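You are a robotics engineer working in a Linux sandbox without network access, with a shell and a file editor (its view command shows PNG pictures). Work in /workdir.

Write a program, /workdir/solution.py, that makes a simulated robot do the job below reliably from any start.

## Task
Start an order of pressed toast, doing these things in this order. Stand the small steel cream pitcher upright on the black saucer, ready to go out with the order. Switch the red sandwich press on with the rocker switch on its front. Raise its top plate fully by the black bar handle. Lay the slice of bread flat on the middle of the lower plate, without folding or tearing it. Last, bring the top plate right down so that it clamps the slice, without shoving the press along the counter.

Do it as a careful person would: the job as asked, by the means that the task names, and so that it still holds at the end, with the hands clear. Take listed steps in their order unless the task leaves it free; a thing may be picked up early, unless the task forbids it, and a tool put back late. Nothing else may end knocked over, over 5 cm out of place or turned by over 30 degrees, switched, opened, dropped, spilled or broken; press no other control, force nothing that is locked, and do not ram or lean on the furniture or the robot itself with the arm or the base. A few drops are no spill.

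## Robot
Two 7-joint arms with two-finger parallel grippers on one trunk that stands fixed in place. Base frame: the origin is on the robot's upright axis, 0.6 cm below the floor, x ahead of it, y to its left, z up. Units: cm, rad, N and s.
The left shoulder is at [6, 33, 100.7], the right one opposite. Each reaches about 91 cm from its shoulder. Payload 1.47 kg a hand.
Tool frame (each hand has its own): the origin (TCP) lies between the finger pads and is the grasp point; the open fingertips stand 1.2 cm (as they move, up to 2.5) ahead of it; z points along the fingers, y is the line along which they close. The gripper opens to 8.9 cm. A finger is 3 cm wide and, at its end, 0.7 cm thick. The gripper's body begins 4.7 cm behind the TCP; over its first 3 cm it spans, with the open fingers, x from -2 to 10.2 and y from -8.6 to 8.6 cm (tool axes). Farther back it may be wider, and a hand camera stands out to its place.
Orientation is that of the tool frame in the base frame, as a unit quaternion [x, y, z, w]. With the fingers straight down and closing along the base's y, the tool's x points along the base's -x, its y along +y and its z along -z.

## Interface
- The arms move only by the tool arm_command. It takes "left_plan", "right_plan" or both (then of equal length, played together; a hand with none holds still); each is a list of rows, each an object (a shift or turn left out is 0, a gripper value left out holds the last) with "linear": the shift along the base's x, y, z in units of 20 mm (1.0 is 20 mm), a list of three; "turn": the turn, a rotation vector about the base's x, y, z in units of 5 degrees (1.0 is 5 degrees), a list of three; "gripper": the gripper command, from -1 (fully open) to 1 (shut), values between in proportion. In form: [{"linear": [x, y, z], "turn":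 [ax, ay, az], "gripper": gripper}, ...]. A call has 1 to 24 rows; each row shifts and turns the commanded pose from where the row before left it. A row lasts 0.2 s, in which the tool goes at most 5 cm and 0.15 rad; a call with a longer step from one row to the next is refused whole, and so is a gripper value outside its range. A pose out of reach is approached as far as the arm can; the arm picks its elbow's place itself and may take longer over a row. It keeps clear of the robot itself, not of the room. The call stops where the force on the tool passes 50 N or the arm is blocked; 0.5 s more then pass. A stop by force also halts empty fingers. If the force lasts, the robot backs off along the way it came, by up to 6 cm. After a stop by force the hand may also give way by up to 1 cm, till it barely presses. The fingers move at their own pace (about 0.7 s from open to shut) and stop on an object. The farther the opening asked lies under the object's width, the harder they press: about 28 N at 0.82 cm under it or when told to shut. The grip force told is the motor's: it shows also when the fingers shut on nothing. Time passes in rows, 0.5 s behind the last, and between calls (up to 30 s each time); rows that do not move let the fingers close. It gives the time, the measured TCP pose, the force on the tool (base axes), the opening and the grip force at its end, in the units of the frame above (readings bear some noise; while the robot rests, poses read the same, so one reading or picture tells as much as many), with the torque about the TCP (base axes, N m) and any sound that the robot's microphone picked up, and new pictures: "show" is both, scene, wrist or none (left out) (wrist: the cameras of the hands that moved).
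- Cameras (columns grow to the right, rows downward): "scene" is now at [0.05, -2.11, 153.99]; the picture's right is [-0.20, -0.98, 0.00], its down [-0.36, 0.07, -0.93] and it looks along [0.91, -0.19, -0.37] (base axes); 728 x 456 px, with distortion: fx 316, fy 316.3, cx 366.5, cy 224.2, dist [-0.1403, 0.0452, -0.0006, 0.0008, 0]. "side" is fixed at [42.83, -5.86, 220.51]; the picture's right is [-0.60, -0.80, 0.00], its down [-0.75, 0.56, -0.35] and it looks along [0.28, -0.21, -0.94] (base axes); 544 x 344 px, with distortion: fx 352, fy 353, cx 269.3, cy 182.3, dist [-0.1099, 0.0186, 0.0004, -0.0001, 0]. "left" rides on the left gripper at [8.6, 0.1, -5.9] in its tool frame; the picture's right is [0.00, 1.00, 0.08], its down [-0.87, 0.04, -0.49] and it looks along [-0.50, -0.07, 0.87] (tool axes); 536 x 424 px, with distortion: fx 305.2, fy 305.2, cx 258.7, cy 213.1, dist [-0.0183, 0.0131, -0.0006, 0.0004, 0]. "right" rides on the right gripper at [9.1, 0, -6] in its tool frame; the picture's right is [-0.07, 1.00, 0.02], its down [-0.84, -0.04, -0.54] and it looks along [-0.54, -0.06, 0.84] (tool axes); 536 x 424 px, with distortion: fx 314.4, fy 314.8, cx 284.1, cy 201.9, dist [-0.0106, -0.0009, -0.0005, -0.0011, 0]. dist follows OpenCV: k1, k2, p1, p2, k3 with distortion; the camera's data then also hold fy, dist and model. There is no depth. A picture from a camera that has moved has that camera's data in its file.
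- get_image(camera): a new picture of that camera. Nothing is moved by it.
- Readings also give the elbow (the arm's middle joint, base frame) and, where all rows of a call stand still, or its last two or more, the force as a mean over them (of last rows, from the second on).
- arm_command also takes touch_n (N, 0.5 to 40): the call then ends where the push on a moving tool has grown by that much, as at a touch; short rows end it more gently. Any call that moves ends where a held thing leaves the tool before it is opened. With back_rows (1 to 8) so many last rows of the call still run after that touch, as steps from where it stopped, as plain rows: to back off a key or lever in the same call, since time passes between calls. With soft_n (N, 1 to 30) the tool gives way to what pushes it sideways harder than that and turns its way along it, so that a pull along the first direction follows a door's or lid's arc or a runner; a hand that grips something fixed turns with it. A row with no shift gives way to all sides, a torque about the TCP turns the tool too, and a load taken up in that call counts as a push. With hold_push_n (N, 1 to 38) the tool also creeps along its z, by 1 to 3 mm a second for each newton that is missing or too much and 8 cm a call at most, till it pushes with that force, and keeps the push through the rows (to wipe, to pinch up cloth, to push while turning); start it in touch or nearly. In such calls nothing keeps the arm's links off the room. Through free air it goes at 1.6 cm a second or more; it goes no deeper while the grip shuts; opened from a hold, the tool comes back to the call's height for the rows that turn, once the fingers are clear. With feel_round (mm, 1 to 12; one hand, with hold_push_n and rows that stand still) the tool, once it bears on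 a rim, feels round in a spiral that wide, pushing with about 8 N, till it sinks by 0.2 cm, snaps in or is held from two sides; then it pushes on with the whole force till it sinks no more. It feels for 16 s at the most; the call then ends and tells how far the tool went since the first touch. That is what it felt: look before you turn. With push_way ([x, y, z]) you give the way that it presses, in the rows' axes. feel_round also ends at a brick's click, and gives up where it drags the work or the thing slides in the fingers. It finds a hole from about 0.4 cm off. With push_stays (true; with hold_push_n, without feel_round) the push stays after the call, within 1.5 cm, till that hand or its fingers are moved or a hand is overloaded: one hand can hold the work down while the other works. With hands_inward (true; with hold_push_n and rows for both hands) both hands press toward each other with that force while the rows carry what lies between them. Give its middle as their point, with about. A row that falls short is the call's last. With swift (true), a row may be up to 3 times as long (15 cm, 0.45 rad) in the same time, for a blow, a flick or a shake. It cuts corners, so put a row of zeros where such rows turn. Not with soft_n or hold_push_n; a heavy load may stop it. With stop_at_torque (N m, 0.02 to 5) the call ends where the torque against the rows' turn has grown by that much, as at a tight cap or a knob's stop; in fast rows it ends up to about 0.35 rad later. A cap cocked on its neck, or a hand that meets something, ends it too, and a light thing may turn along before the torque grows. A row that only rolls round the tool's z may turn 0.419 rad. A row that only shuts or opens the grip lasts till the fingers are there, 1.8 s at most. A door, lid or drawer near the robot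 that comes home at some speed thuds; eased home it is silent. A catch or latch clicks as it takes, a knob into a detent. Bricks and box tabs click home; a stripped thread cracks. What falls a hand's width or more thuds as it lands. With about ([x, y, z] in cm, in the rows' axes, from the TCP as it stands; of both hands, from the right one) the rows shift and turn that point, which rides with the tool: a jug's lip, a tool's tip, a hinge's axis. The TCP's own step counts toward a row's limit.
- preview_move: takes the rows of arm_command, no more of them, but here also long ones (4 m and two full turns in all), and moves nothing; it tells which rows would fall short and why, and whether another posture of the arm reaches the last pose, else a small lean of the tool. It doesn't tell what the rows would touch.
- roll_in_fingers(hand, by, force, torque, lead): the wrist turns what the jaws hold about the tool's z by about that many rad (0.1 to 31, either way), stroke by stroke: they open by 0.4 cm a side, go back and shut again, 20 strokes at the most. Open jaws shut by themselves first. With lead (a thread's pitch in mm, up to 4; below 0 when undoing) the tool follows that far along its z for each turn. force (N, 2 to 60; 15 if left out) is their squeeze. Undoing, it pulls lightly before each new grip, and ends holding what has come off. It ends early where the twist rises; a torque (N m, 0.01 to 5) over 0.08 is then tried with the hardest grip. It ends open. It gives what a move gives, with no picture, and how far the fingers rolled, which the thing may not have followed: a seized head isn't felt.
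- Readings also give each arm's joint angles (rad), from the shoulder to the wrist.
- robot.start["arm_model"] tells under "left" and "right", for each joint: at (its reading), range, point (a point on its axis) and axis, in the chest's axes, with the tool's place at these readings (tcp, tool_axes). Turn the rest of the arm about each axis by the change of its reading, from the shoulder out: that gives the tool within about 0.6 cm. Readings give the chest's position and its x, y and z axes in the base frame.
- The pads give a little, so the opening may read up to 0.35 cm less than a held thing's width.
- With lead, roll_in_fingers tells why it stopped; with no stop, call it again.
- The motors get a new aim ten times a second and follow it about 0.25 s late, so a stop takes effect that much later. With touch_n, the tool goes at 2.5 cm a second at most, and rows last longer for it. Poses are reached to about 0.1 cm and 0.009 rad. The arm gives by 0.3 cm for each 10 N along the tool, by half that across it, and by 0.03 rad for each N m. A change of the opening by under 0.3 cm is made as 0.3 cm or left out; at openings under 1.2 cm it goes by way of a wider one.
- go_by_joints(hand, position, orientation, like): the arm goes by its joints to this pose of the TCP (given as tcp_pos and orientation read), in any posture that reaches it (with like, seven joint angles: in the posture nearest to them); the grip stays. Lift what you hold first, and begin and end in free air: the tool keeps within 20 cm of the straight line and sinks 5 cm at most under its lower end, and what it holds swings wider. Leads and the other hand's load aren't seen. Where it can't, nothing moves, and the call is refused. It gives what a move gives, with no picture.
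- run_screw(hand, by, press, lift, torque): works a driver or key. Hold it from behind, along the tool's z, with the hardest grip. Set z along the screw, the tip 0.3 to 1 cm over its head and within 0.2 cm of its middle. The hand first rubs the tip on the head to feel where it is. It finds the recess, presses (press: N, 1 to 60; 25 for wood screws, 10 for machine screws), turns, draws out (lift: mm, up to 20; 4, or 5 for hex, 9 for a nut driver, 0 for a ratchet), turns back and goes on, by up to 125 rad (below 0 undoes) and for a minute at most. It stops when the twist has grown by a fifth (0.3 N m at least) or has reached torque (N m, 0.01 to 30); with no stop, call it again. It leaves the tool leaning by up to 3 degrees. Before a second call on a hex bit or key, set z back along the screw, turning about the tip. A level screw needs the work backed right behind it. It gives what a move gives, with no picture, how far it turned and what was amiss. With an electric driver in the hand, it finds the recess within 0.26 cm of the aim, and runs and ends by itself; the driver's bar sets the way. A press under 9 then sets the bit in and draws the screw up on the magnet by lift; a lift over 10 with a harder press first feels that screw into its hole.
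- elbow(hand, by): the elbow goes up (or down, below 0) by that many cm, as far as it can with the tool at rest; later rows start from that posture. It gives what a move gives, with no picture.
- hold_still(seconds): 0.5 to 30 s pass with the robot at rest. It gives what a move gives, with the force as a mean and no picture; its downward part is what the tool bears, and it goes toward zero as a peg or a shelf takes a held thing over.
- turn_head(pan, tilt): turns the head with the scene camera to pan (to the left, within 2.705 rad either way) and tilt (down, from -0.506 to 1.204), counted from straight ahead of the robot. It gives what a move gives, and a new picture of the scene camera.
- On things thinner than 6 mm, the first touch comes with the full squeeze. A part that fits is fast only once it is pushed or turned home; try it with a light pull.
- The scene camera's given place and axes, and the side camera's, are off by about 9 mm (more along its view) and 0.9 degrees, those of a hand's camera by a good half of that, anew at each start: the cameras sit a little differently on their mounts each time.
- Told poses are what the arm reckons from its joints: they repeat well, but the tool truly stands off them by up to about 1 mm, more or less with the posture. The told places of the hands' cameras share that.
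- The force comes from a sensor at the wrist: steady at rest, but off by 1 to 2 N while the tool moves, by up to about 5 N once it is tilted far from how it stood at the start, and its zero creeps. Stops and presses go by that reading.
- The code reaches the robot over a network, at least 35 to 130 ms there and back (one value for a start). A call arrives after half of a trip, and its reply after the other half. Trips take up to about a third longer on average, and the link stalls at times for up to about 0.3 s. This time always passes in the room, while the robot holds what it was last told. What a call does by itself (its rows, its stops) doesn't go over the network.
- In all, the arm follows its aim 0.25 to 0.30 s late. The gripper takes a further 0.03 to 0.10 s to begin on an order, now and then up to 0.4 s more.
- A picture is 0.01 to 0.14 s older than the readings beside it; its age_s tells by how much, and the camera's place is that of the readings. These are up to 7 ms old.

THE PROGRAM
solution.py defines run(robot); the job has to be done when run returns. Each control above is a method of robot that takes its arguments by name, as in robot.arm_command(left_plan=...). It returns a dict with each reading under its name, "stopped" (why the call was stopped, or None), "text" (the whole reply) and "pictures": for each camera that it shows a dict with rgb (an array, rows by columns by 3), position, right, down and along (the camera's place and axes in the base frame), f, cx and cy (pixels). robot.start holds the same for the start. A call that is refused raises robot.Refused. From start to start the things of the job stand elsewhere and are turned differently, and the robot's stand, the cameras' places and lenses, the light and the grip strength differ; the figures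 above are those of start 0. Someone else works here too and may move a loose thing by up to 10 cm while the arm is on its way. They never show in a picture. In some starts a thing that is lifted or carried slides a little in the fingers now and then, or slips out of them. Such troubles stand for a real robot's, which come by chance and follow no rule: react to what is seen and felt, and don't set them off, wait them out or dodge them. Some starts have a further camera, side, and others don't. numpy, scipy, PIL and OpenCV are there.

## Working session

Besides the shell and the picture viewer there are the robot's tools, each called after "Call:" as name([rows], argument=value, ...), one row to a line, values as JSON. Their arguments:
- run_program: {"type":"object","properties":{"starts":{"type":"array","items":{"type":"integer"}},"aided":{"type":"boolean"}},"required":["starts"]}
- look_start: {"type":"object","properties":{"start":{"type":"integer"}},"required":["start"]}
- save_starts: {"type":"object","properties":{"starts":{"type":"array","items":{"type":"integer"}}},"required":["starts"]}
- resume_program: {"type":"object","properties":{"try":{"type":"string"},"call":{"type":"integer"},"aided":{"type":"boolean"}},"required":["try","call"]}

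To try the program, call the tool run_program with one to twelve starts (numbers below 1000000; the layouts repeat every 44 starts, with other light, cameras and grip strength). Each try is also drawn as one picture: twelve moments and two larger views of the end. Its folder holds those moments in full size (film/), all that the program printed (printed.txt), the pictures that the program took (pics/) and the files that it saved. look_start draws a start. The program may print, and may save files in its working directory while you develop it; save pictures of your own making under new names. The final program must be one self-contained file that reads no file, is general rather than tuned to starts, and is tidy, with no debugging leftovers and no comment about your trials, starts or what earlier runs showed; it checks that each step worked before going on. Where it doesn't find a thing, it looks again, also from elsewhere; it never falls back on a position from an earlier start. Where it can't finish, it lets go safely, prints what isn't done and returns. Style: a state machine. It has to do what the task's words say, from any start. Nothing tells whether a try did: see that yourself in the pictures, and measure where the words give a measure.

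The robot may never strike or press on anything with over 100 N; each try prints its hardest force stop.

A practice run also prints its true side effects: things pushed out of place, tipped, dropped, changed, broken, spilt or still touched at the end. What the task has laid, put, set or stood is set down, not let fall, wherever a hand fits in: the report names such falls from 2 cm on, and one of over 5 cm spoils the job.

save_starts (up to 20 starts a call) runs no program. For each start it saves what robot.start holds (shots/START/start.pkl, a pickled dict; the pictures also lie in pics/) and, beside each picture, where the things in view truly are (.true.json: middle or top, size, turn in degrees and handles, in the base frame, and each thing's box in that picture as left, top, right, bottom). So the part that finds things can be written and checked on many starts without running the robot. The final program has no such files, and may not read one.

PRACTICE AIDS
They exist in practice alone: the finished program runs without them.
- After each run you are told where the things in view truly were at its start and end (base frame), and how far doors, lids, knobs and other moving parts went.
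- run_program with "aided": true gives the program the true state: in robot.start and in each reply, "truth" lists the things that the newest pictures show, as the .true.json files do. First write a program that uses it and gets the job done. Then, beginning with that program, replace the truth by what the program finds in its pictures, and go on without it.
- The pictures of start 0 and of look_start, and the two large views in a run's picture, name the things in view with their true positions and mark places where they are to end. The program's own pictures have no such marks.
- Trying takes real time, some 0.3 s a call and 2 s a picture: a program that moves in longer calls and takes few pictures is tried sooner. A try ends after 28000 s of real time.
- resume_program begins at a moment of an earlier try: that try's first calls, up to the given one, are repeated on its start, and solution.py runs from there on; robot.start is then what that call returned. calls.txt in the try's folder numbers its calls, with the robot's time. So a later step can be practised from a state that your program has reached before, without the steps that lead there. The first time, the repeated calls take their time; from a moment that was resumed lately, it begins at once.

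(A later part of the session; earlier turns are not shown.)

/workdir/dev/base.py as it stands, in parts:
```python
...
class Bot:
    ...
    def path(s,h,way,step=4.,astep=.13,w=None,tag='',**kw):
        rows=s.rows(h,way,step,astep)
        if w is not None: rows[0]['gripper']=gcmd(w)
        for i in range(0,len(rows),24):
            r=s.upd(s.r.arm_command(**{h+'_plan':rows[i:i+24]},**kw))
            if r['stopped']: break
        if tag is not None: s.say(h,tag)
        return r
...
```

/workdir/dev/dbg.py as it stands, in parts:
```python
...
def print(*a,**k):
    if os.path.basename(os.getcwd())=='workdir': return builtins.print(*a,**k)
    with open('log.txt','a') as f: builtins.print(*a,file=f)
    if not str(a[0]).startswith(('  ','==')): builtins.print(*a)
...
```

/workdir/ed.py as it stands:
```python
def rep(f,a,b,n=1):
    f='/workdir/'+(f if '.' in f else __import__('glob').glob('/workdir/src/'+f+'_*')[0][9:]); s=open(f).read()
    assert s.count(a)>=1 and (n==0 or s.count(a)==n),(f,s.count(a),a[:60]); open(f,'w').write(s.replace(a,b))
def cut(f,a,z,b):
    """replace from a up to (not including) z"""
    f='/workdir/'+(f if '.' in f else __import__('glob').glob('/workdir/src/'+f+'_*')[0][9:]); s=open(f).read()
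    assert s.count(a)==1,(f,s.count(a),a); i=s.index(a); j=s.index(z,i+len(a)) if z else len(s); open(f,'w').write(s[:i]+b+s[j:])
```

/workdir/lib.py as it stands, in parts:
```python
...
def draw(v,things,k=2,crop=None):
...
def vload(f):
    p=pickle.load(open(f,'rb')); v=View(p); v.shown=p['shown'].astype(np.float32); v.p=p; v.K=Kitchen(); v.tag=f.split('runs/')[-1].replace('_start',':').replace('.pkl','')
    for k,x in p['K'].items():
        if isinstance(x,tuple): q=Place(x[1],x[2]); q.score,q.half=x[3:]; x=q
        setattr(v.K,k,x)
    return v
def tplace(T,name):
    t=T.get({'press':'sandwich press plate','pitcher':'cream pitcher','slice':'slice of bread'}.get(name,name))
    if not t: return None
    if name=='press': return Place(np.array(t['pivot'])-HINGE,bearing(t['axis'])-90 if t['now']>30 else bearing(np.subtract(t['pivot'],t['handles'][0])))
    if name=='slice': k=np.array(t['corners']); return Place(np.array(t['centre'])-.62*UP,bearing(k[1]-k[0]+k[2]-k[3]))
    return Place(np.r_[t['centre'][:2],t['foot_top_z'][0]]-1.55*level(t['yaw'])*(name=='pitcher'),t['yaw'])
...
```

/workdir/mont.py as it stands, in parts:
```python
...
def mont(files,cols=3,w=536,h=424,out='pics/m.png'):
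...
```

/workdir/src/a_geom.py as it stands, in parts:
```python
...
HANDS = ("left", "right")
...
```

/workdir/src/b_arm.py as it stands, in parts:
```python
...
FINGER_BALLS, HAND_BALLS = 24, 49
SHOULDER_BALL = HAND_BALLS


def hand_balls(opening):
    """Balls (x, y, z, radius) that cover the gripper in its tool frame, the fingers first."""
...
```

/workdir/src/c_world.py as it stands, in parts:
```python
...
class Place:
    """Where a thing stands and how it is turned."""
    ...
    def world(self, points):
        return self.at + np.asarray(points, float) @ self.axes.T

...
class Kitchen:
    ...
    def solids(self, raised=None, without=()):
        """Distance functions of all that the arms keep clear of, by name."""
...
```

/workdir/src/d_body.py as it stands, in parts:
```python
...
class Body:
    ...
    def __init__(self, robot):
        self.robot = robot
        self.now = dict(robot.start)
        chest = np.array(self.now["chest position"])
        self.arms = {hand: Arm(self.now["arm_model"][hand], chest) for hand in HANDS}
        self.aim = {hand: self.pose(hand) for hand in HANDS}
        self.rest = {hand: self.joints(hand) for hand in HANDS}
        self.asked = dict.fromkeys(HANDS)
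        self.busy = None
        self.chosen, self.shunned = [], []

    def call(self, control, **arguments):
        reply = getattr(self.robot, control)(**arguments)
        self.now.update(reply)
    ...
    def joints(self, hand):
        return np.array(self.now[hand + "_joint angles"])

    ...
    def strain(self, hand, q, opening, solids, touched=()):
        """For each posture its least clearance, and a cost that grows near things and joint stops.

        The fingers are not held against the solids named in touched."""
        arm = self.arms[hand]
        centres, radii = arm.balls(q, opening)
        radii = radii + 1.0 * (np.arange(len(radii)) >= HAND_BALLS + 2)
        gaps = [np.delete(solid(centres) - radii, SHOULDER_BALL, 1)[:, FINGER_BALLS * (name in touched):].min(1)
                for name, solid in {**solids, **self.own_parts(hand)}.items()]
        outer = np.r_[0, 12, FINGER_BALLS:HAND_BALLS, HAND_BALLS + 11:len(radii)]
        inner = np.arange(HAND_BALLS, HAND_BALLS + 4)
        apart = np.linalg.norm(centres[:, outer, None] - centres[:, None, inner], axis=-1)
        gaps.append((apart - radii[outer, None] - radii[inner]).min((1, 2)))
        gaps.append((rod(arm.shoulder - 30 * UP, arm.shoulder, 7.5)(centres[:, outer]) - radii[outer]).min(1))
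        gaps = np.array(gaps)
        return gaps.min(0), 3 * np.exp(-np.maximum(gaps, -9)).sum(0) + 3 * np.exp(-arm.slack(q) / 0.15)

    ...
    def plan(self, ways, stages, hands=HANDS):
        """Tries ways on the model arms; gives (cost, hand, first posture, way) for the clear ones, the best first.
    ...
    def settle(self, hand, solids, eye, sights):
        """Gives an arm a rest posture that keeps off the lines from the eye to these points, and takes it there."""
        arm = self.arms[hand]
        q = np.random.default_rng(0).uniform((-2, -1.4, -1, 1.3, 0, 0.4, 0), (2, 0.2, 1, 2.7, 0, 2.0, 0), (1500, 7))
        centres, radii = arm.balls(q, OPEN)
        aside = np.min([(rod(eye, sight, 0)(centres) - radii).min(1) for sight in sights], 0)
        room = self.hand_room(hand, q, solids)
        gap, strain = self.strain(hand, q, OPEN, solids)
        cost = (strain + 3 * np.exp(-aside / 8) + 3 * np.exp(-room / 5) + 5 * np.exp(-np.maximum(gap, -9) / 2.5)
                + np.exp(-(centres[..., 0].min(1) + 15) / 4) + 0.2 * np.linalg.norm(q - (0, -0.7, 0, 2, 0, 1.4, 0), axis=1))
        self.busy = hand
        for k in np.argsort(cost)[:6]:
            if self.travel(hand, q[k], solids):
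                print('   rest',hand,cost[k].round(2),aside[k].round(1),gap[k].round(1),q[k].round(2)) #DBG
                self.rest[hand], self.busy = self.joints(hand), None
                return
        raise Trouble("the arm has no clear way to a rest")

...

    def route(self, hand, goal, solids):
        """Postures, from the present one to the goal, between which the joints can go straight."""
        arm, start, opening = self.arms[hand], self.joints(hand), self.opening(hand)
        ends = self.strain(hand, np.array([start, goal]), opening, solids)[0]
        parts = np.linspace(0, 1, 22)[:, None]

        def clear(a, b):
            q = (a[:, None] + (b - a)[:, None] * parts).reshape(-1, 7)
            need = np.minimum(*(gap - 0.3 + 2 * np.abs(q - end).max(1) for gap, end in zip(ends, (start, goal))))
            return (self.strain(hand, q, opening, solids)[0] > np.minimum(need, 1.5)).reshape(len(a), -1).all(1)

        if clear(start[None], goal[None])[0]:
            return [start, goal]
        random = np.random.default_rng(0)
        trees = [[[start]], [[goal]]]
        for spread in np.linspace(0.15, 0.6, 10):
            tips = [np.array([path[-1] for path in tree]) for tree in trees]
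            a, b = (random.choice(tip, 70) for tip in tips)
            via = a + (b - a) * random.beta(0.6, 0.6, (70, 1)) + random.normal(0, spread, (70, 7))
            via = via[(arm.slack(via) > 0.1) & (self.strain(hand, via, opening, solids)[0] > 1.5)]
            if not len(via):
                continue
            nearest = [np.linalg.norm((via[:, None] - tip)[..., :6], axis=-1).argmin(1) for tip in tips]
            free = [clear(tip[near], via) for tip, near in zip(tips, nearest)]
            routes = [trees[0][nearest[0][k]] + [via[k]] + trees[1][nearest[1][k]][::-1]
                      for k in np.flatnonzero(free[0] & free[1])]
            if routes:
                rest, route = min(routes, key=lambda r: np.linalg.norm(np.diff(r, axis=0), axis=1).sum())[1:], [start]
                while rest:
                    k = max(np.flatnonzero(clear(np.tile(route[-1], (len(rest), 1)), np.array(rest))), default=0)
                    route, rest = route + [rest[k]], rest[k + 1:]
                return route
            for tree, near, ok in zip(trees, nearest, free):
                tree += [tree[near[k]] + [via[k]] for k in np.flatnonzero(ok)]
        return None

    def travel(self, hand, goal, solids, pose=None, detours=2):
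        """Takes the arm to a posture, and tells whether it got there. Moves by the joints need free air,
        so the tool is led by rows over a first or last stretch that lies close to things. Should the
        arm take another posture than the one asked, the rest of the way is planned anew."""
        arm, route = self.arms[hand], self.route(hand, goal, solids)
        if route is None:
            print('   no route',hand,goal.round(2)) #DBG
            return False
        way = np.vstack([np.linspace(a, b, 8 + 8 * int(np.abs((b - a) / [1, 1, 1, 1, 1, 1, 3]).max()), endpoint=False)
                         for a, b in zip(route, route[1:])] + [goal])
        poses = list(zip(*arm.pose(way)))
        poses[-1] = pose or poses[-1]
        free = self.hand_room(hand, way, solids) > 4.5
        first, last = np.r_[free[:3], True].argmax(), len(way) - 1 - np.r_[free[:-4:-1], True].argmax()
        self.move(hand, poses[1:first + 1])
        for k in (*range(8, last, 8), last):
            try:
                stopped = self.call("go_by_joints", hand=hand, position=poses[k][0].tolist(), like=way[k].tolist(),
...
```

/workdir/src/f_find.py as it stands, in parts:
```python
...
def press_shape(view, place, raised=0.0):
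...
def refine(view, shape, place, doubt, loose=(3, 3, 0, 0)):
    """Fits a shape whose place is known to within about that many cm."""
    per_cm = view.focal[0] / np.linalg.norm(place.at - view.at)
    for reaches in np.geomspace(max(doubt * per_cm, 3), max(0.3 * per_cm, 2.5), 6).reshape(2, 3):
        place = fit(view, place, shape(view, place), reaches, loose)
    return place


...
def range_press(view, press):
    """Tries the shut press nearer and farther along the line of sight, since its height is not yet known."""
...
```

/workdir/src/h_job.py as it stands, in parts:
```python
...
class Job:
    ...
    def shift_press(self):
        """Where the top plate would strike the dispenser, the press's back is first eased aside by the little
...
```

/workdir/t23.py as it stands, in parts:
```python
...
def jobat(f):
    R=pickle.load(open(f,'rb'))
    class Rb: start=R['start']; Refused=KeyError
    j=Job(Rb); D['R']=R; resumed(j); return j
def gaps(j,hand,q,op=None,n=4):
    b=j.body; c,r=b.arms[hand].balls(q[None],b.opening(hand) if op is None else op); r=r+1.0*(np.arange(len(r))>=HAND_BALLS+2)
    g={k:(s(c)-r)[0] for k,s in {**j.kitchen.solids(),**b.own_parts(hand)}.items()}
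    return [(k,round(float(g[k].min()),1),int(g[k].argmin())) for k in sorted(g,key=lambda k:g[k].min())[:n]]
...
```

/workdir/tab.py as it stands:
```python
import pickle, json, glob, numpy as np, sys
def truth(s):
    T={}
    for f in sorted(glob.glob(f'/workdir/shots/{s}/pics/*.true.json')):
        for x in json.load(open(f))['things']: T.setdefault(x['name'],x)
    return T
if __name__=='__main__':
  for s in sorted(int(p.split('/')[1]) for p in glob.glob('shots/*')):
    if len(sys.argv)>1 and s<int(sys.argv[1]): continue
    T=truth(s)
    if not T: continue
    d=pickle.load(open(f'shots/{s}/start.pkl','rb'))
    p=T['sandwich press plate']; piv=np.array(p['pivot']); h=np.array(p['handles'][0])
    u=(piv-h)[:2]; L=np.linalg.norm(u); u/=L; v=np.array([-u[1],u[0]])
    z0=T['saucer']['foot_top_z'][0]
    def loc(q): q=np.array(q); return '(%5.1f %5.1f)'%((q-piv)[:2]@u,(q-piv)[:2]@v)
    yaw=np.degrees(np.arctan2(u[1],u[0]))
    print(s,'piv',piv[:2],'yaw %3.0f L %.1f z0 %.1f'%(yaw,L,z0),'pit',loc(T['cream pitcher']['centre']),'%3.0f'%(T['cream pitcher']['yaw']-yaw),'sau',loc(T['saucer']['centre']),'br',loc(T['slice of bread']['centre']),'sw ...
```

```bash
cd /workdir && export OMP_NUM_THREADS=1 OPENBLAS_NUM_THREADS=1; sed -n '57,125p' src/f_find.py; cat > t36.py <<'E'
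from lib import *
ims=[]
for f in ('runs/048_start63/v08_switch_on_left.pkl','runs/048_start63/v03_align_right.pkl'):
    v=vload(f); K=v.K
    p0=Place((84.87,27.34,92.14),45.7)
    p=refine(v,press_shape,p0,1,(3,3,0,10)); print(p.at,p.yaw,p.score)
    ims.append(draw(v,[p.world(o[2]) for o in press_shape(v,p)],1.3))
    p=refine(v,press_shape,p,1,(3,3,2,10)); print(p.at,p.yaw,p.score)
    p=range_press(v,p); print(p.at,p.yaw,p.score)
    print(v.p.keys())
    t=tplace(v.p['T'],'press') if 'T' in v.p else None
    if t: print('true',t.at,t.yaw)
mont(ims,2,700,552)
E
python3 t36.py
```

```text
def refine(view, shape, place, doubt, loose=(3, 3, 0, 0)):
    """Fits a shape whose place is known to within about that many cm."""
    per_cm = view.focal[0] / np.linalg.norm(place.at - view.at)
    for reaches in np.geomspace(max(doubt * per_cm, 3), max(0.3 * per_cm, 2.5), 6).reshape(2, 3):
        place = fit(view, place, shape(view, place), reaches, loose)
    return place


def candidates(view, shape, spots, doubt, yaws=(0,), loose=(3, 3, 0, 0), tries=4):
    """Searches these spots and turns for a shape; gives the few places where it fits best."""
    scores = np.zeros((len(yaws), len(spots)))
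    for score, yaw in zip(scores, yaws):
        middle = Place(np.median(spots, 0), yaw)
        for image, least, points, out in shape(view, middle):
            points, out = points[::2] @ middle.axes.T, out[::2] @ middle.axes.T
            score += len(points) * contrast(view, image, least, points, doubt * out, spots)
    return [refine(view, shape, Place(spots[k], yaws[scores[:, k].argmax()]), 1.5 * doubt, loose)
            for k in peaks(spots, scores.max(0), tries, 3 * doubt)]


def locate(*search):
    return max(candidates(*search), key=lambda place: place.score)


def press_merit(view, press):
    """How well the shut press fits at a place: its outline lies on edges, with red inside it and none outside."""
    _, _, points, out = press_shape(view, press)[0]
    inside = view.read(view.red, press.world(grid((-23, -2), (-13, 14), 2) + 12 * UP))
    outside = view.read(view.red, press.world(points + 1.2 * out))
    return press.score - np.mean(inside < 0.5) - np.mean(outside > 0.6) - ((press.at[2] - USUAL_COUNTER_HEIGHT) / 15) ** 2


def range_press(view, press):
    """Tries the shut press nearer and farther along the line of sight, since its height is not yet known."""
    ray = unit(press.world(PLATE) - view.at)
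    guesses = [Place(press.world((ahead, 0, 0)) + rise * ray / ray[2], press.yaw)
               for rise in range(-4, 5) for ahead in (-2, 0, 2)]
    return max((refine(view, press_shape, guess, 1.5, (5, 5, 1.5, 10)) for guess in guesses),
               key=lambda place: press_merit(view, place))


def find_press(view):
    """The press, and the counter's edge in front of it. The press is looked for at about
    a counter's height, wherever the picture is red or is hidden next to red."""
    spots = grid((0, 120), (-120, 120), 2) + USUAL_COUNTER_HEIGHT * UP
    red = view.read(cv2.blur(view.red, (15, 15)), spots[:, None] + np.vstack([12 * UP, ring(6, 12, 8), ring(12, 12, 12)]))
    is_red = red >= 0.6 * np.nan_to_num(red).max()
    spots = spots[is_red[:, 0] | np.isnan(red[:, 0]) & is_red.any(1)]
    places = [range_press(view, locate(view, press_shape, spots - PLATE[0] * level(yaw), 1.5,
                                       yaw + np.array([-10, 0, 10]), (5, 5, 0, 10), 2))
              for yaw in (-60, -30, 0, 30, 60)]
    return max(((press, find_counter(view, press)) for press in places),
               key=lambda pair: press_merit(view, pair[0]) + pair[1].score / 2)


def guess_press(view):
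    """The press as it would stand in the stretch of the counter that an arm hides, and the counter's edge."""
    heading = bearing(view.axes[2])
    counter = max((find_counter(view, Place(far * level(heading) + USUAL_COUNTER_HEIGHT * UP, heading)) for far in (75, 100)),
                  key=lambda place: place.score)
    row = counter.world(xyz(18, np.arange(-40, 80), 8))
    hidden = row[view.covered(row)]
    if len(hidden) < 20 or counter.score < 0.4:
        raise Trouble("the press is not to be seen")
    press = Place(counter.world((18 - PLATE[0], np.median(counter.local(hidden)[:, 1]), 0)), counter.yaw)
    return press, find_counter(view, press)


def find_counter(view, press):
[85.2  27.55 92.14] 46.108757293029896 0.4290197852396186
[84.85 27.81 92.71] 46.614241641792816 0.777376735388646
[84.76 27.78 92.68] 46.755853568135 0.7735175842396994
dict_keys(['position', 'right', 'down', 'along', 'f', 'fy', 'cx', 'cy', 'dist', 'rgb', 'shown', 'truth', 'pose', 'opening', 'K'])
[84.86 27.35 92.14] 45.68783362977404 0.769406234432278
[84.86 27.36 92.12] 45.70456816955663 0.7800908414581018
[84.86 27.35 92.11] 45.70633036896262 0.7846759268969008
dict_keys(['position', 'right', 'down', 'along', 'f', 'fy', 'cx', 'cy', 'dist', 'rgb', 'shown', 'truth', 'pose', 'opening', 'K'])
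```

View /workdir/pics/m.png

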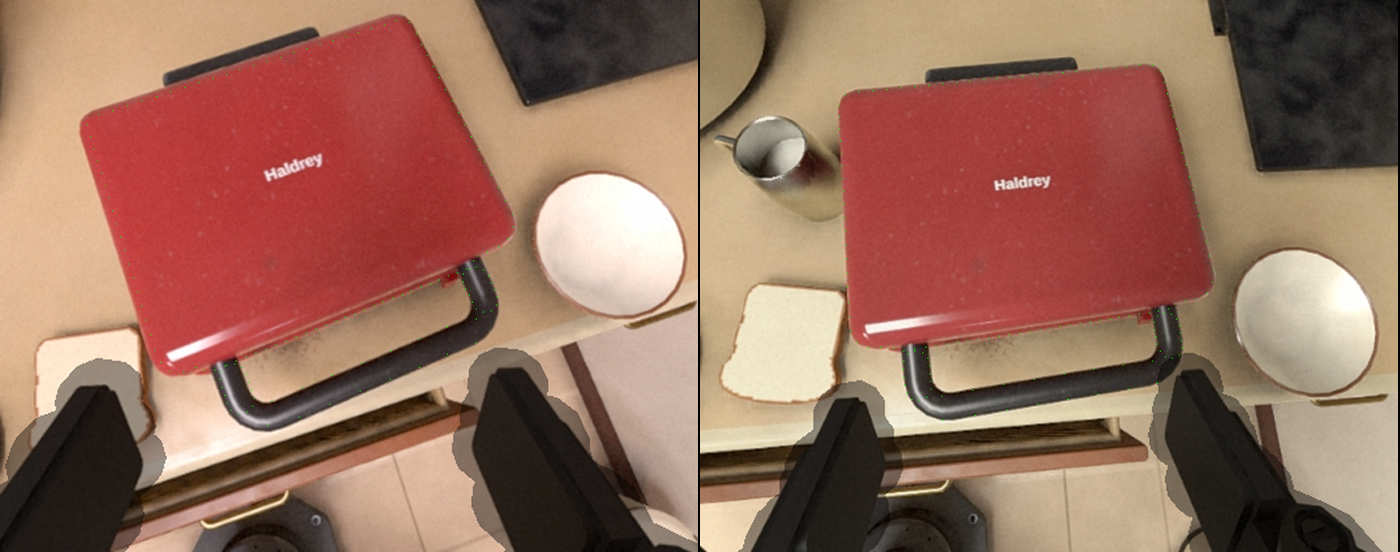

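```bash
cd /workdir && cat t23.py | head -40; cat t34.py; cat ed.py; cat t28.py; cat src/c_world.py
```

```text
from lib import *
exec(open('/workdir/dev/dbg.py').read())
def jobat(f):
    R=pickle.load(open(f,'rb'))
    class Rb: start=R['start']; Refused=KeyError
    j=Job(Rb); D['R']=R; resumed(j); return j
def gaps(j,hand,q,op=None,n=4):
    b=j.body; c,r=b.arms[hand].balls(q[None],b.opening(hand) if op is None else op); r=r+1.0*(np.arange(len(r))>=HAND_BALLS+2)
    g={k:(s(c)-r)[0] for k,s in {**j.kitchen.solids(),**b.own_parts(hand)}.items()}
    return [(k,round(float(g[k].min()),1),int(g[k].argmin())) for k in sorted(g,key=lambda k:g[k].min())[:n]]
if __name__=='__main__':
    j=jobat('runs/038_start22/s002.pkl'); print(gaps(j,'left',j.body.joints('left')),gaps(j,'right',j.body.joints('right')))
"""best plan with the present code at the saved states of earlier runs: t34.py states globs"""
from t23 import *
import multiprocessing, re
class Stop(Exception): pass
def one(d):
    out=d[5:].replace('_start',':'); seen=set(); L=open(d+'/log.txt').read()
    for st,n in re.findall(r'== (\w+) call (\d+)',L):
        if st in seen or st not in sys.argv[1]: continue
        seen.add(st); j=jobat('%s/s%03d.pkl'%(d,int(n))); j.measure_press=lambda:j.kitchen.press
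        old=re.findall(r'chose (\w)\w+ (\S+)',L.split('== %s call %s'%(st,n))[1].split('==')[0])
        def choose(ways,stages,hands=HANDS):
            P=j.body.plan(ways,stages,hands); raise Stop('%s %.1f %s'%(P[0][1][0],P[0][0],str(P[0][3][2]).replace(' ','') if st in('switch_on','move_pitcher') else '') if P else 'NONE')
        j.body.choose=choose
        try: getattr(j,st)()
        except (Stop,Trouble) as e: out+=' | %s %s>%s'%(st[:5],old[-1][0]+'%.1f'%float(old[-1][1]) if old else '',e)
    return out
if __name__=='__main__':
    ds=sum([sorted(glob.glob('runs/'+g)) for g in sys.argv[2:]],[]); ds=list({int(d.split('start')[1])%44:d for d in ds}.values())
    with multiprocessing.Pool(2) as p:
        for o in p.imap(one,ds): builtins.print(o,flush=True)
def rep(f,a,b,n=1):
    f='/workdir/'+(f if '.' in f else __import__('glob').glob('/workdir/src/'+f+'_*')[0][9:]); s=open(f).read()
    assert s.count(a)>=1 and (n==0 or s.count(a)==n),(f,s.count(a),a[:60]); open(f,'w').write(s.replace(a,b))
def cut(f,a,z,b):
    """replace from a up to (not including) z"""
    f='/workdir/'+(f if '.' in f else __import__('glob').glob('/workdir/src/'+f+'_*')[0][9:]); s=open(f).read()
    assert s.count(a)==1,(f,s.count(a),a); i=s.index(a); j=s.index(z,i+len(a)) if z else len(s); open(f,'w').write(s[:i]+b+s[j:])
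from lib import *
import multiprocessing, os
fs=[]
for d in sorted(glob.glob('runs/03[24789]_*')+glob.glob('runs/029*')+glob.glob('runs/0[4-9]*')):
    fs+=sorted(glob.glob(d+'/v0?_align_[lr]*'))[:1]
def one(f):
    v=vload(f); T=v.p['truth']; K=v.K
    if 'sandwich press plate' not in T: return None
    t=tplace(T,'press')
    L=lambda h: locate(v, press_shape, around(K.press, 12, 1.2), 1, K.press.yaw + np.arange(-24, 25, 6), (3, 3, h, 10))
    a=L(2.0); b=range_press(v,L(0))
    return v.tag,np.r_[a.at-t.at,wrap(a.yaw-t.yaw),a.score],np.r_[b.at-t.at,wrap(b.yaw-t.yaw),b.score]
with multiprocessing.Pool(2) as P: R=[r for r in P.map(one,fs) if r]
for r in R:
    if max(abs(r[1][:4]).max(),abs(r[2][:4]).max())>.7 or min(r[1][4],r[2][4])<.5: print(*r)
for k in(1,2): print(np.percentile(np.abs([r[k] for r in R]),[10,50,90],axis=0))
# ---------------------------------------------------------------- the things and the room

PITCHER_RIM, PITCHER_HEIGHT = 3.2, 9.0
SAUCER_RADIUS, SAUCER_HEIGHT, SAUCER_FLOOR = 7.2, 2.1, 0.9
BOWL_RADIUS, BOWL_HEIGHT = 7.5, 4.7
BREAD_THICKNESS = 1.25
KETTLE_RADIUS, DIAL_HEIGHT = 16.6, 5.2
TRAY_INSET = 0.3
USUAL_COUNTER_HEIGHT, COUNTER_THICKNESS = 91.3, 3.8
# The press in its own frame: from the counter under the hinge, x to its back, y to its left.
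HINGE = np.array([0.0, 0.0, 7.15])
BAR = np.array([-30.1, 0.0, 8.55])
BAR_RADIUS = 1.1
RIGHT_FLANK = xyz([-5.5, -8.0, -10.5], -15.0, 9.7)
ROCKER = np.array([-25.67, -11.0, 2.1])
LAMP = np.array([-24.9, -8.6, 2.8])
PLATE = np.array([-14.2, 0.0, 5.9])
FULLY_RAISED, BALANCED, RESTING = 100.0, 81.0, 1.3


def box(origin, axes, low, high, rounding=0.0):
    """The distance function of a box."""
    middle, half = np.add(low, high) / 2, np.subtract(high, low) / 2 - rounding

    def distance(points):
        out = np.abs((points - origin) @ axes - middle) - half
        return np.linalg.norm(np.maximum(out, 0), axis=-1) + np.minimum(out.max(-1), 0) - rounding
    return distance


def drum(foot, radius, low, high):
    """The distance function of an upright cylinder."""
    def distance(points):
        aside = np.linalg.norm(points[..., :2] - foot[:2], axis=-1) - radius
        above = np.abs(points[..., 2] - foot[2] - (low + high) / 2) - (high - low) / 2
        return np.hypot(np.maximum(aside, 0), np.maximum(above, 0)) + np.minimum(np.maximum(aside, above), 0)
    return distance


def rod(a, b, radius):
    """The distance function of a rod with round ends."""
    a, along = np.asarray(a, float), np.subtract(b, a)

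    def distance(points):
        part = np.clip((points - a) @ along / (along @ along), 0, 1)
        return np.linalg.norm(points - a - part[..., None] * along, axis=-1) - radius
    return distance


class Place:
    """Where a thing stands and how it is turned."""

    def __init__(self, at, yaw=0.0):
        self.at, self.yaw = np.array(at, float), float(yaw)
        self.axes = turn(UP, yaw)
        self.score, self.clarity, self.half = 0.0, 0.0, None

    def world(self, points):
        return self.at + np.asarray(points, float) @ self.axes.T

    def local(self, points):
        return (np.asarray(points, float) - self.at) @ self.axes


def swung(points, angle):
    """Points of the shut top plate when it is raised by that angle (in the press's frame)."""
    return HINGE + (np.asarray(points, float) - HINGE) @ turn((0, 1, 0), angle).T


class Kitchen:
    """What is known of the room. The counter's place is on its front edge, level with the
    cereal dispenser's left side, with x toward the wall."""

    def __init__(self):
        self.counter = self.press = self.kettle = self.bowl = None
        self.pitcher = self.saucer = self.bread = None
        self.raised = 0.0

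    @property
    def height(self):
        return self.counter.at[2]

    def headroom(self):
        """By how much the top plate's right edge misses the dispenser's head on its way up."""
        head = box(self.counter.at, self.counter.axes, (32.2, -60, 0), (70, 0, 60))
        edge = self.press.world(xyz(np.arange(-19, 7.6, 0.5), -15, 26))
        shifts = np.arange(-9, 9, 0.05)
        return shifts[head(edge - shifts[:, None, None] * self.press.axes[:, 1]).min(1) > 0].max(initial=-9)

    def solids(self, raised=None, without=()):
        """Distance functions of all that the arms keep clear of, by name."""
        raised = self.raised if raised is None else raised
        room, press = (self.counter.at, self.counter.axes), self.press
        top_axes = press.axes @ turn((0, 1, 0), raised)
        handle = press.world(swung([(-25, 10.5, 9.3), BAR + (0, 10, 0), BAR - (0, 10, 0), (-25, -10.5, 9.3)], raised))
        solids = {
            "counter": box(*room, (0, -60, -95), (70, 250, 0)),
            "drawers": box(*room, (-17, -60, -95), (5, 250, -4.8)),
            "back wall": box(*room, (60, -60, 0), (99, 250, 150)),
            "shelf": box(*room, (36, 0, 51), (70, 250, 85)),
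            "dispenser": box(*room, (27, -60, 18), (70, 2, 150)),
            "side wall": box(*room, (-150, -99, -95), (70, -46, 150)),
            "jam bins": box(*room, (-150, -60, 15), (-4, -33, 33)),
            "side shelf": box(*room, (-150, -60, 40), (1, -23.5, 150)),
            "wall cupboards": box(*room, (-150, -60, 69), (70, -3, 150)),
            "back table": box(*room, (-150, -60, -95), (-62, 250, 0)),
            "press": box(press.at, press.axes, (-25.4, -15, -3), (1.5, 15, PLATE[2]), 1.0),
            "top plate": box(press.world(HINGE), top_axes, (-25.1, -15, -1.0), (0.5, 15, 5.0), 1.0),
            "left stay": rod(*handle[:2], BAR_RADIUS), "bar": rod(*handle[1:3], BAR_RADIUS),
            "right stay": rod(*handle[2:], BAR_RADIUS)}
        if self.kettle:
            solids["kettle"] = drum(self.kettle.at, KETTLE_RADIUS, 0, 36)
            solids["dial"] = rod(*self.kettle.world(xyz((0, KETTLE_RADIUS + 0.6), 0, DIAL_HEIGHT)), 2.0)
            solids["handles"] = box(self.kettle.at, self.kettle.axes, (-6, -19.5, 25), (6, 19.5, 28.5), 1.0)
        if self.bowl:
            solids["bowl"] = drum(self.bowl.at, BOWL_RADIUS, 0, BOWL_HEIGHT)
        if self.pitcher:
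            solids["pitcher"] = drum(self.pitcher.at, PITCHER_RIM + 0.2, 0, PITCHER_HEIGHT)
            solids["ear"] = box(self.pitcher.at, self.pitcher.axes, (3, -0.4, 2), (6.9, 0.4, 8.3), 0.4)
        if self.saucer:
            beside = self.counter.local(self.saucer.at)[1]
            solids["saucer"] = drum(self.saucer.at, SAUCER_RADIUS, 0, SAUCER_HEIGHT)
            solids["batter cup"] = box(*room, (4, beside + 10, 0), (70, 250, 12))
            solids["waffle iron"] = box(*room, (10, beside + 22, 0), (70, 250, 24))
        return {name: solid for name, solid in solids.items() if name not in without}
```

```bash
cd /workdir && export OMP_NUM_THREADS=1 OPENBLAS_NUM_THREADS=1; cat > t37.py <<'E'
from t23 import *
j=jobat('runs/048_start182/s114.pkl'); b=j.body
P=builtins.print
P(b.joints('right'),gaps(j,'right',b.joints('right')))
P(b.rest['right'],gaps(j,'right',b.rest['right']))
for t in np.linspace(0,1,11):
    q=b.joints('right')*(1-t)+t*b.rest['right']; P(round(t,1),gaps(j,'right',q,n=2))
orig=np.random.default_rng
for s in range(12):
    np.random.default_rng=lambda x:orig(s)
    t=time.time(); r=b.route('right',b.rest['right'],j.kitchen.solids()); P(s,r and len(r),round(time.time()-t,1))
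E
python3 t37.py; cat dev/dbg.py | head -60; grep -c "no route" runs/04[5-8]*/log.txt | grep -v ":0"
```

```text
[ 0.43  0.56 -1.03  1.92  1.72  1.87  2.19] [('dispenser', 0.5, 30), ('bowl', 2.5, 48), ('side shelf', 3.2, 56), ('counter', 6.4, 35)]
[ 0.38 -0.11  0.28  1.34 -0.01  0.51  0.01] [('side shelf', 4.9, 54), ('wall cupboards', 7.7, 60), ('drawers', 13.8, 49), ('shelf', 14.6, 6)]
0.0 [('dispenser', 0.5, 30), ('bowl', 2.5, 48)]
0.1 [('dispenser', -1.0, 64), ('bowl', 0.4, 48)]
0.2 [('dispenser', -3.6, 64), ('top plate', -0.6, 0)]
0.3 [('dispenser', -5.4, 64), ('top plate', -3.0, 6)]
0.4 [('dispenser', -6.5, 41), ('top plate', -1.3, 18)]
0.5 [('dispenser', -6.4, 39), ('top plate', 2.8, 6)]
0.6 [('dispenser', -7.1, 48), ('side shelf', 4.1, 54)]
0.7 [('dispenser', -1.8, 64), ('side shelf', 4.2, 54)]
0.8 [('shelf', 0.7, 48), ('dispenser', 4.2, 64)]
0.9 [('side shelf', 4.6, 54), ('shelf', 7.1, 6)]
1.0 [('side shelf', 4.9, 54), ('wall cupboards', 7.7, 60)]
0 None 0.6
1 None 0.6
2 None 0.6
3 None 0.5
4 4 0.4
5 None 0.6
6 None 0.6
7 None 0.6
8 None 0.6
9 None 0.5
10 None 0.5
11 None 0.6


import time, pickle, os
np.set_printoptions(precision=2,suppress=True,linewidth=170)
D=dict(T={},n=0,state='',t0=time.time(),calls=0)
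Place.__repr__=lambda p:'<%s %.1f>'%(p.at.round(2),p.yaw)
_call=Body.call
import builtins
def print(*a,**k):
    if os.path.basename(os.getcwd())=='workdir': return builtins.print(*a,**k)
    with open('log.txt','a') as f: builtins.print(*a,file=f)
    if not str(a[0]).startswith(('  ','==')): builtins.print(*a)
def _c(s,control,**k):
    r=_call(s,control,**k); D['calls']+=1
    for x in r.get('truth') or []: D['T'][x['name']]=x
    if r.get('stopped'): print('   stopped:',r['stopped'].replace('the force on the tool changed by as much as was asked; the commanded pose now lies on','TOUCH#').split('#')[0][:160],[s.force(h) for h in HANDS if h+'_plan' in k])
    if 'left the tool' in (r.get('stopped') or ''): peek(D['job'],[h for h in HANDS if h+'_plan' in k][0],'lost')
    for l in r['text'].split('\n'):
        if 'sound' in l.lower() or 'hear' in l.lower(): print('   ',l[:100],D['calls'])
    return r
Body.call=_c
def keep(view,cam,body):
    D['n']+=1
    pickle.dump(dict(position=view.at,right=view.axes[0],down=view.axes[1],along=view.axes[2],f=view.focal[0],fy=view.focal[1],cx=view.centre[0],cy=view.centre[1],dist=view.distortion,rgb=view.rgb.astype(np.uint8),shown=view.shown>0,truth=dict(D['T']),
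        pose=body.pose(cam) if cam in HANDS else None,opening=body.opening(cam) if cam in HANDS else None,K=plain(D['job'].kitchen)),open('v%02d_%s_%s.pkl'%(D['n'],D['state'],cam),'wb'))
def plain(o): return {k:(('P',v.at,v.yaw,v.score,v.half) if isinstance(v,Place) else v) for k,v in vars(o).items() if k not in('body','robot','arms','now','eyes','kitchen','visits','aim')}
def unplain(o,d):
    for k,v in d.items():
        if isinstance(v,tuple) and isinstance(v[0],str) and v[0]=='P': p=Place(v[1],v[2]); p.score,p.half=v[3:]; v=p
        setattr(o,k,v)
def true_place(name):
    T=D['T']; t=T.get({'press':'sandwich press plate','pitcher':'cream pitcher','slice':'slice of bread'}.get(name,name))
    if not t: return None
    if name=='press': return Place(np.array(t['pivot'])-HINGE,bearing(t['axis'])-90 if t['now']>30 else bearing(np.subtract(t['pivot'],t['handles'][0])))
    if name=='slice': k=np.array(t['corners']); return Place(np.array(t['centre'])-.62*UP,bearing(k[1]-k[0]+k[2]-k[3]))
    return Place(np.r_[t['centre'][:2],t['foot_top_z'][0]]-1.55*level(t['yaw'])*(name=='pitcher'),t['yaw'])
def found(name,p):
    t=true_place(name); print('   found',name,p,'%.2f'%p.score,p.half if p.half is not None else '','err %s %.1f'%(p.at-t.at,wrap(p.yaw-t.yaw,90 if name=='slice' else 360)*(name in('slice','press','pitcher'))) if t else '')
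_found=found
def found(name,p):
    _found(name,p); t=true_place(name)
    if FIX and t and name in('pitcher','saucer') and D['state'] in('check_pitcher','move_pitcher') and (apart(t,p)>.9 or p.score<.36 or name=='pitcher' and abs(wrap(p.yaw-t.yaw))>15): p.__init__(t.at,t.yaw); p.score=.9; print('   FIXED')
FIX=os.path.exists('/workdir/FIX')
def troubled(): D['tr']=D.get('tr',0)+1; return D['tr']>=4
def entered(job,state):
    D['state']=state.__name__; D['job']=job
    print('==',state.__name__,'call',D['calls'],'t',job.body.now['t'],'real',round(time.time()-D['t0']),flush=True)
    pickle.dump(dict(state=state.__name__,calls=D['calls'],T=D['T'],parts=[plain(o) for o in(job,job.body,job.eyes,job.kitchen)],start={k:job.body.now[k] for k in job.body.now if k not in('pictures','truth')}),open('s%03d.pkl'%D['calls'],'wb'))
def peek(job,hand,tag):
    if tag in('under','over','arc'): return
    s=D['state']; D['state']=tag; job.eyes.hand(hand,False); D['state']=s; b=job.body; t=D['T'].get('slice of bread'); p,R=b.pose(hand)
    if tag!='arc': print('   ',tag,'w',b.opening(hand),'g',b.now[hand+'_grip_force'],'F',b.force(hand),((np.array(t['centre'])-p)@R,job.kitchen.counter.local(t['centre'])) if t else '')
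def extra(job,hand,poses): pass
def resumed(job):
    if 'R' not in D: return None
    R=D['R']; D['calls']=R['calls']; D['T']=R['T']
    for o,d in zip((job,job.body,job.eyes,job.kitchen),R['parts']): unplain(o,d)
    return getattr(job,R['state'])
_run=run
def run(robot):
runs/047_start138/log.txt:3
runs/048_start182/log.txt:9
```

```bash
cd /workdir && export OMP_NUM_THREADS=1 OPENBLAS_NUM_THREADS=1; cp -r src src_v2; python3 - <<'E'
from ed import *
rep('d','''        self.chosen, self.shunned = [], []
''','''        self.chosen, self.shunned = [], []
        self.trail = {hand: [] for hand in HANDS}
        self.random = np.random.default_rng(0)
''')
cut('d','''        random = np.random.default_rng(0)
        trees =''','''            via = via[(arm.slack''','''        trees = [[[start]], [[goal]]]
        for q in self.trail[hand][::-1]:
            if clear(trees[0][-1][-1][None], q[None], 0.3)[0]:
                trees[0].append(trees[0][-1] + [q])
        for spread in np.tile(np.linspace(0.15, 0.6, 10), 3):
            tips = [np.array([path[-1] for path in tree]) for tree in trees]
            a, b = (self.random.choice(tip, 70) for tip in tips)
            part = self.random.beta(0.5, 0.5, (70, 1))
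            via = a + (b - a) * part + self.random.normal(0, spread, (70, 7)) * (1.3 - np.abs(2 * part - 1) ** 4)
''')
rep('d','''        """Postures, from the present one to the goal, between which the joints can go straight."""''',
'''        """Postures, from the present one to the goal, between which the joints can go straight.
        They are sought at random from both ends, and from along the way that the arm last came."""''')
rep('d','def clear(a, b):','def clear(a, b, margin=1.5):')
rep('d','np.minimum(need, 1.5))','np.minimum(need, margin))')
rep('d','''            return False
        way = np.vstack([np.linspace''','''            return False
        self.trail[hand] = route
        way = np.vstack([np.linspace''')
rep('d','q = np.random.default_rng(0).uniform(','q = self.random.uniform(')
E
cat > t37.py <<'E'
from t23 import *
P=builtins.print
j0=jobat('runs/048_start182/s093.pkl'); 
j=jobat('runs/048_start182/s114.pkl'); b=j.body
for s in range(10):
    t=time.time(); r=b.route('right',b.rest['right'],j.kitchen.solids()); P(s,r and (len(r),np.linalg.norm(np.diff(r,axis=0),axis=1).sum().round(1)),round(time.time()-t,1),end=' | ')
P()
g=np.array([0.47,0.6,-1.08,1.92,1.75,1.91,2.2])
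g=b.joints('right')
for s in range(10):
    t=time.time(); r0=j0.body.route('right',g,j0.kitchen.solids()); P(s,r0 and len(r0),round(time.time()-t,1),end=' ')
    if r0:
        b.trail['right']=r0;t=time.time(); r=b.route('right',b.rest['right'],j.kitchen.solids()); P('back',r and (len(r),np.linalg.norm(np.diff(r,axis=0),axis=1).sum().round(1)),round(time.time()-t,1),end='')
    P()
E
python3 t37.py
```

```text
0 None 2.1 | 1 (5, np.float64(5.0)) 1.0 | 2 None 2.0 | 3 None 2.2 | 4 (4, np.float64(4.8)) 1.2 | 5 None 2.1 | 6 (5, np.float64(5.1)) 1.4 | 7 None 2.0 | 8 (5, np.float64(5.3)) 1.2 | 9 (4, np.float64(4.9)) 2.1 | 
0 None 2.2 
1 6 1.4 back (5, np.float64(4.7)) 2.1
2 None 1.9 
3 None 2.0 
4 None 2.2 
5 None 2.1 
6 None 1.9 
7 None 2.0 
8 None 1.8 
9 None 2.0 
```

```bash
cd /workdir && export OMP_NUM_THREADS=1 OPENBLAS_NUM_THREADS=1; python3 - <<'E'
from ed import *
cut('d','''    def route(self, hand, goal, solids):''','''    def travel(''','''    def route(self, hand, goal, solids):
        """Postures, from the present one to the goal, between which the joints can go straight. Two trees
        of them grow at random till they meet: one from the goal, one from the way that the arm last came."""
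        arm, start, opening = self.arms[hand], self.joints(hand), self.opening(hand)
        ends = self.strain(hand, np.array([start, goal]), opening, solids)[0]
        parts = np.linspace(0, 1, 22)[1:, None]

        def clear(a, b, margin=1.5):
            """What share of each line from a to b can be gone."""
            q = (a[:, None] + (b - a)[:, None] * parts).reshape(-1, 7)
            need = np.minimum(*(gap - 0.3 + 2 * np.abs(q - end).max(1) for gap, end in zip(ends, (start, goal))))
            free = self.strain(hand, q, opening, solids)[0] > np.minimum(need, margin)
            return free.reshape(len(a), -1).cumprod(1).mean(1)

        def shortened(path):
            route, rest = path[:1], path[1:]
            while rest:
                k = max(np.flatnonzero(clear(np.tile(route[-1], (len(rest), 1)), np.array(rest)) == 1), default=0)
                route, rest = route + [rest[k]], rest[k + 1:]
            return route

        def grown(tree, aims):
            """New paths of the tree toward these postures, and the share of the way that each got."""
            tips = np.array([path[-1] for path in tree])
            nearest = np.linalg.norm((aims[:, None] - tips) * JOINT_WEIGHTS, axis=-1).argmin(1)
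            shares = clear(tips[nearest], aims)
            shares = np.where(shares < 1, 0.7 * shares, 1)
            paths = [tree[k] + [tips[k] + share * (aim - tips[k])] for k, share, aim in zip(nearest, shares, aims)]
            tree += itertools.compress(paths, shares > 0.12)
            return paths, shares

        if clear(start[None], goal[None])[0] == 1:
            return [start, goal]
        trees = [[[start]], [[goal]]]
        for q in self.trail[hand][::-1]:
            if clear(trees[0][-1][-1][None], q[None], 0.3)[0] == 1:
                trees[0].append(trees[0][-1] + [q])
        for spread, side in zip(np.linspace(0.2, 0.8, 20), itertools.cycle((0, 1))):
            aims = start + (goal - start) * self.random.random((50, 1)) + self.random.normal(0, spread, (50, 7))
            out, _ = grown(trees[side], np.clip(aims, arm.limits[:, 0] + 0.15, arm.limits[:, 1] - 0.15).clip(LEAST_BEND))
            back, shares = grown(trees[1 - side], np.array([path[-1] for path in out]))
            routes = [(a + b[-2::-1])[::1 - 2 * side] for a, b, share in zip(out, back, shares) if share == 1]
            if routes:
                return shortened(min(routes, key=lambda r: np.linalg.norm(np.diff(r, axis=0), axis=1).sum()))
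        return None

''')
rep('b','''SHOULDER_BALL = HAND_BALLS
''','''SHOULDER_BALL = HAND_BALLS
JOINT_WEIGHTS = np.array([1, 1, 1, 1, 0.6, 0.6, 0.3])
LEAST_BEND = np.array([-9, -9, -9, 0.55, -9, -9, -9])
''')
E
python3 t37.py
```

```text
0 (4, np.float64(5.0)) 4.7 | 1 None 4.5 | 2 None 4.4 | 3 None 4.2 | 4 (5, np.float64(5.2)) 2.5 | 5 (5, np.float64(4.3)) 1.5 | 6 (6, np.float64(4.5)) 3.7 | 7 (5, np.float64(4.4)) 2.5 | 8 None 4.4 | 9 (5, np.float64(4.5)) 3.7 | 
0 None 4.4 
1 None 4.3 
2 None 4.3 
3 None 4.1 
4 6 2.9 back (5, np.float64(4.0)) 0.3
5 None 4.1 
6 None 4.2 
7 5 2.2 back (5, np.float64(4.2)) 0.3
8 None 4.2 
9 None 4.2 
```

```bash
cd /workdir && export OMP_NUM_THREADS=1 OPENBLAS_NUM_THREADS=1; cp src_v2/*.py src/; python3 - <<'E'
from ed import *
rep('d','''        self.chosen, self.shunned = [], []
''','''        self.chosen, self.shunned = [], []
        self.trail = {hand: [] for hand in HANDS}
        self.random = np.random.default_rng(0)
''')
rep('d','''    def route(self, hand, goal, solids):
        """Postures, from the present one to the goal, between which the joints can go straight."""''',
'''    def route(self, hand, goal, solids, first=()):
        """Postures, from the present one by way of these first ones to the goal, between which the joints can go straight."""''')
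rep('d','def clear(a, b):','def clear(a, b, margin=1.5):')
rep('d','np.minimum(need, 1.5))','np.minimum(need, margin))')
cut('d','''        if clear(start[None], goal[None])[0]:''','''            via = via[(arm.slack''','''        path = [start, *first]
        if first and not clear(np.array(path[:-1]), np.array(first), 0.3).all():
            return None
        if clear(path[-1][None], goal[None])[0]:
            return path + [goal]
        trees = [[path], [[goal]]]
        for spread in np.linspace(0.15, 0.6, 14):
            tips = [np.array([path[-1] for path in tree]) for tree in trees]
            a, b = (self.random.choice(tip, 70) for tip in tips)
            via = a + (b - a) * self.random.beta(0.6, 0.6, (70, 1)) + self.random.normal(0, spread, (70, 7))
''')
rep('d','''        arm, route = self.arms[hand], self.route(hand, goal, solids)
''','''        arm = self.arms[hand]
        route = self.route(hand, goal, solids) or self.route(hand, goal, solids, self.trail[hand][::-1])
''')
rep('d','''            return False
        way = np.vstack([np.linspace''','''            return False
        self.trail[hand] = route
        way = np.vstack([np.linspace''')
rep('d','''        """Takes the arm to a posture, and tells whether it got there. Moves by the joints need free air,
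        so the tool is led by rows over a first or last stretch that lies close to things. Should the
        arm take another posture than the one asked, the rest of the way is planned anew."""''',
'''        """Takes the arm to a posture, if need be first back the way it came, and tells whether it got there.
        Moves by the joints need free air, so the tool is led by rows over a first or last stretch that lies close
        to things. Should the arm take another posture than the one asked, the rest of the way is planned anew."""''')
E
cat > t37.py <<'E'
from t23 import *
P=builtins.print
j0=jobat('runs/048_start182/s093.pkl'); 
j=jobat('runs/048_start182/s114.pkl'); b=j.body
class Stop(Exception): pass
def choose(ways,stages,hands=HANDS):
    for c,h,q,w in j0.body.plan(ways,stages,hands)[:12]:
        t=time.time(); r0=j0.body.route(h,q,stages[0][1]); P(h,round(c,2),w[2],q,r0 and len(r0),round(time.time()-t,1),end=' ')
        if r0:
            b.now['right_joint angles']=q+np.array([-.04,-.04,.05,0,-.03,-.04,0])
            t=time.time(); r=b.route('right',b.rest['right'],j.kitchen.solids(),r0[::-1]); P('back',r and (len(r),np.linalg.norm(np.diff(r,axis=0),axis=1).sum().round(1)),round(time.time()-t,1),end='')
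        P()
    raise Stop
j0.body.choose=choose; j0.body.now['right_opening']=0
try: j0.shift_press()
except Stop: pass
E
python3 t37.py
```

```text
right 2.28 (-40, 5, 120) [ 0.59  0.45 -1.11  2.16  1.84  1.75 -0.24] None 0.7 
right 2.63 (-40, 10, 75) [ 0.62  0.36 -1.12  2.15  1.73  1.61 -0.98] None 0.7 
right 2.74 (-30, 10, 75) [ 0.47  0.6  -1.09  1.92  1.75  1.91 -0.94] None 0.7 
right 3.1 (-30, 10, -105) [ 0.47  0.6  -1.08  1.92  1.75  1.91  2.2 ] None 0.8 
right 3.17 (-60, 10, 75) [-0.37 -0.12  0.14  2.48  1.96  1.   -1.1 ] 4 0.2 back (6, np.float64(4.9)) 0.0
right 3.21 (-50, 5, 120) [ 0.69  0.15 -1.07  2.35  1.85  1.38 -0.32] None 0.7 
right 3.26 (-60, 10, 75) [-0.27 -0.12  0.04  2.48  1.95  0.99 -1.1 ] 4 0.2 back (6, np.float64(4.2)) 0.0
right 3.28 (-60, 15, 120) [-0.26 -0.16  0.07  2.44  1.86  0.88 -0.2 ] 4 0.2 back (6, np.float64(3.9)) 0.0
right 3.35 (-60, 15, 120) [-0.38 -0.16  0.18  2.44  1.86  0.9  -0.19] 4 0.2 back (6, np.float64(3.6)) 0.0
right 3.48 (-40, 15, -30) [ 0.61  0.25 -1.06  2.14  1.61  1.46 -2.76] None 0.8 
right 3.59 (-60, 10, 120) [-0.37 -0.12  0.14  2.48  1.96  1.   -0.31] 4 0.2 back (6, np.float64(3.8)) 0.0
right 3.65 (-40, 10, -30) [ 0.63  0.37 -1.12  2.16  1.74  1.62 -2.82] None 0.8 
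```

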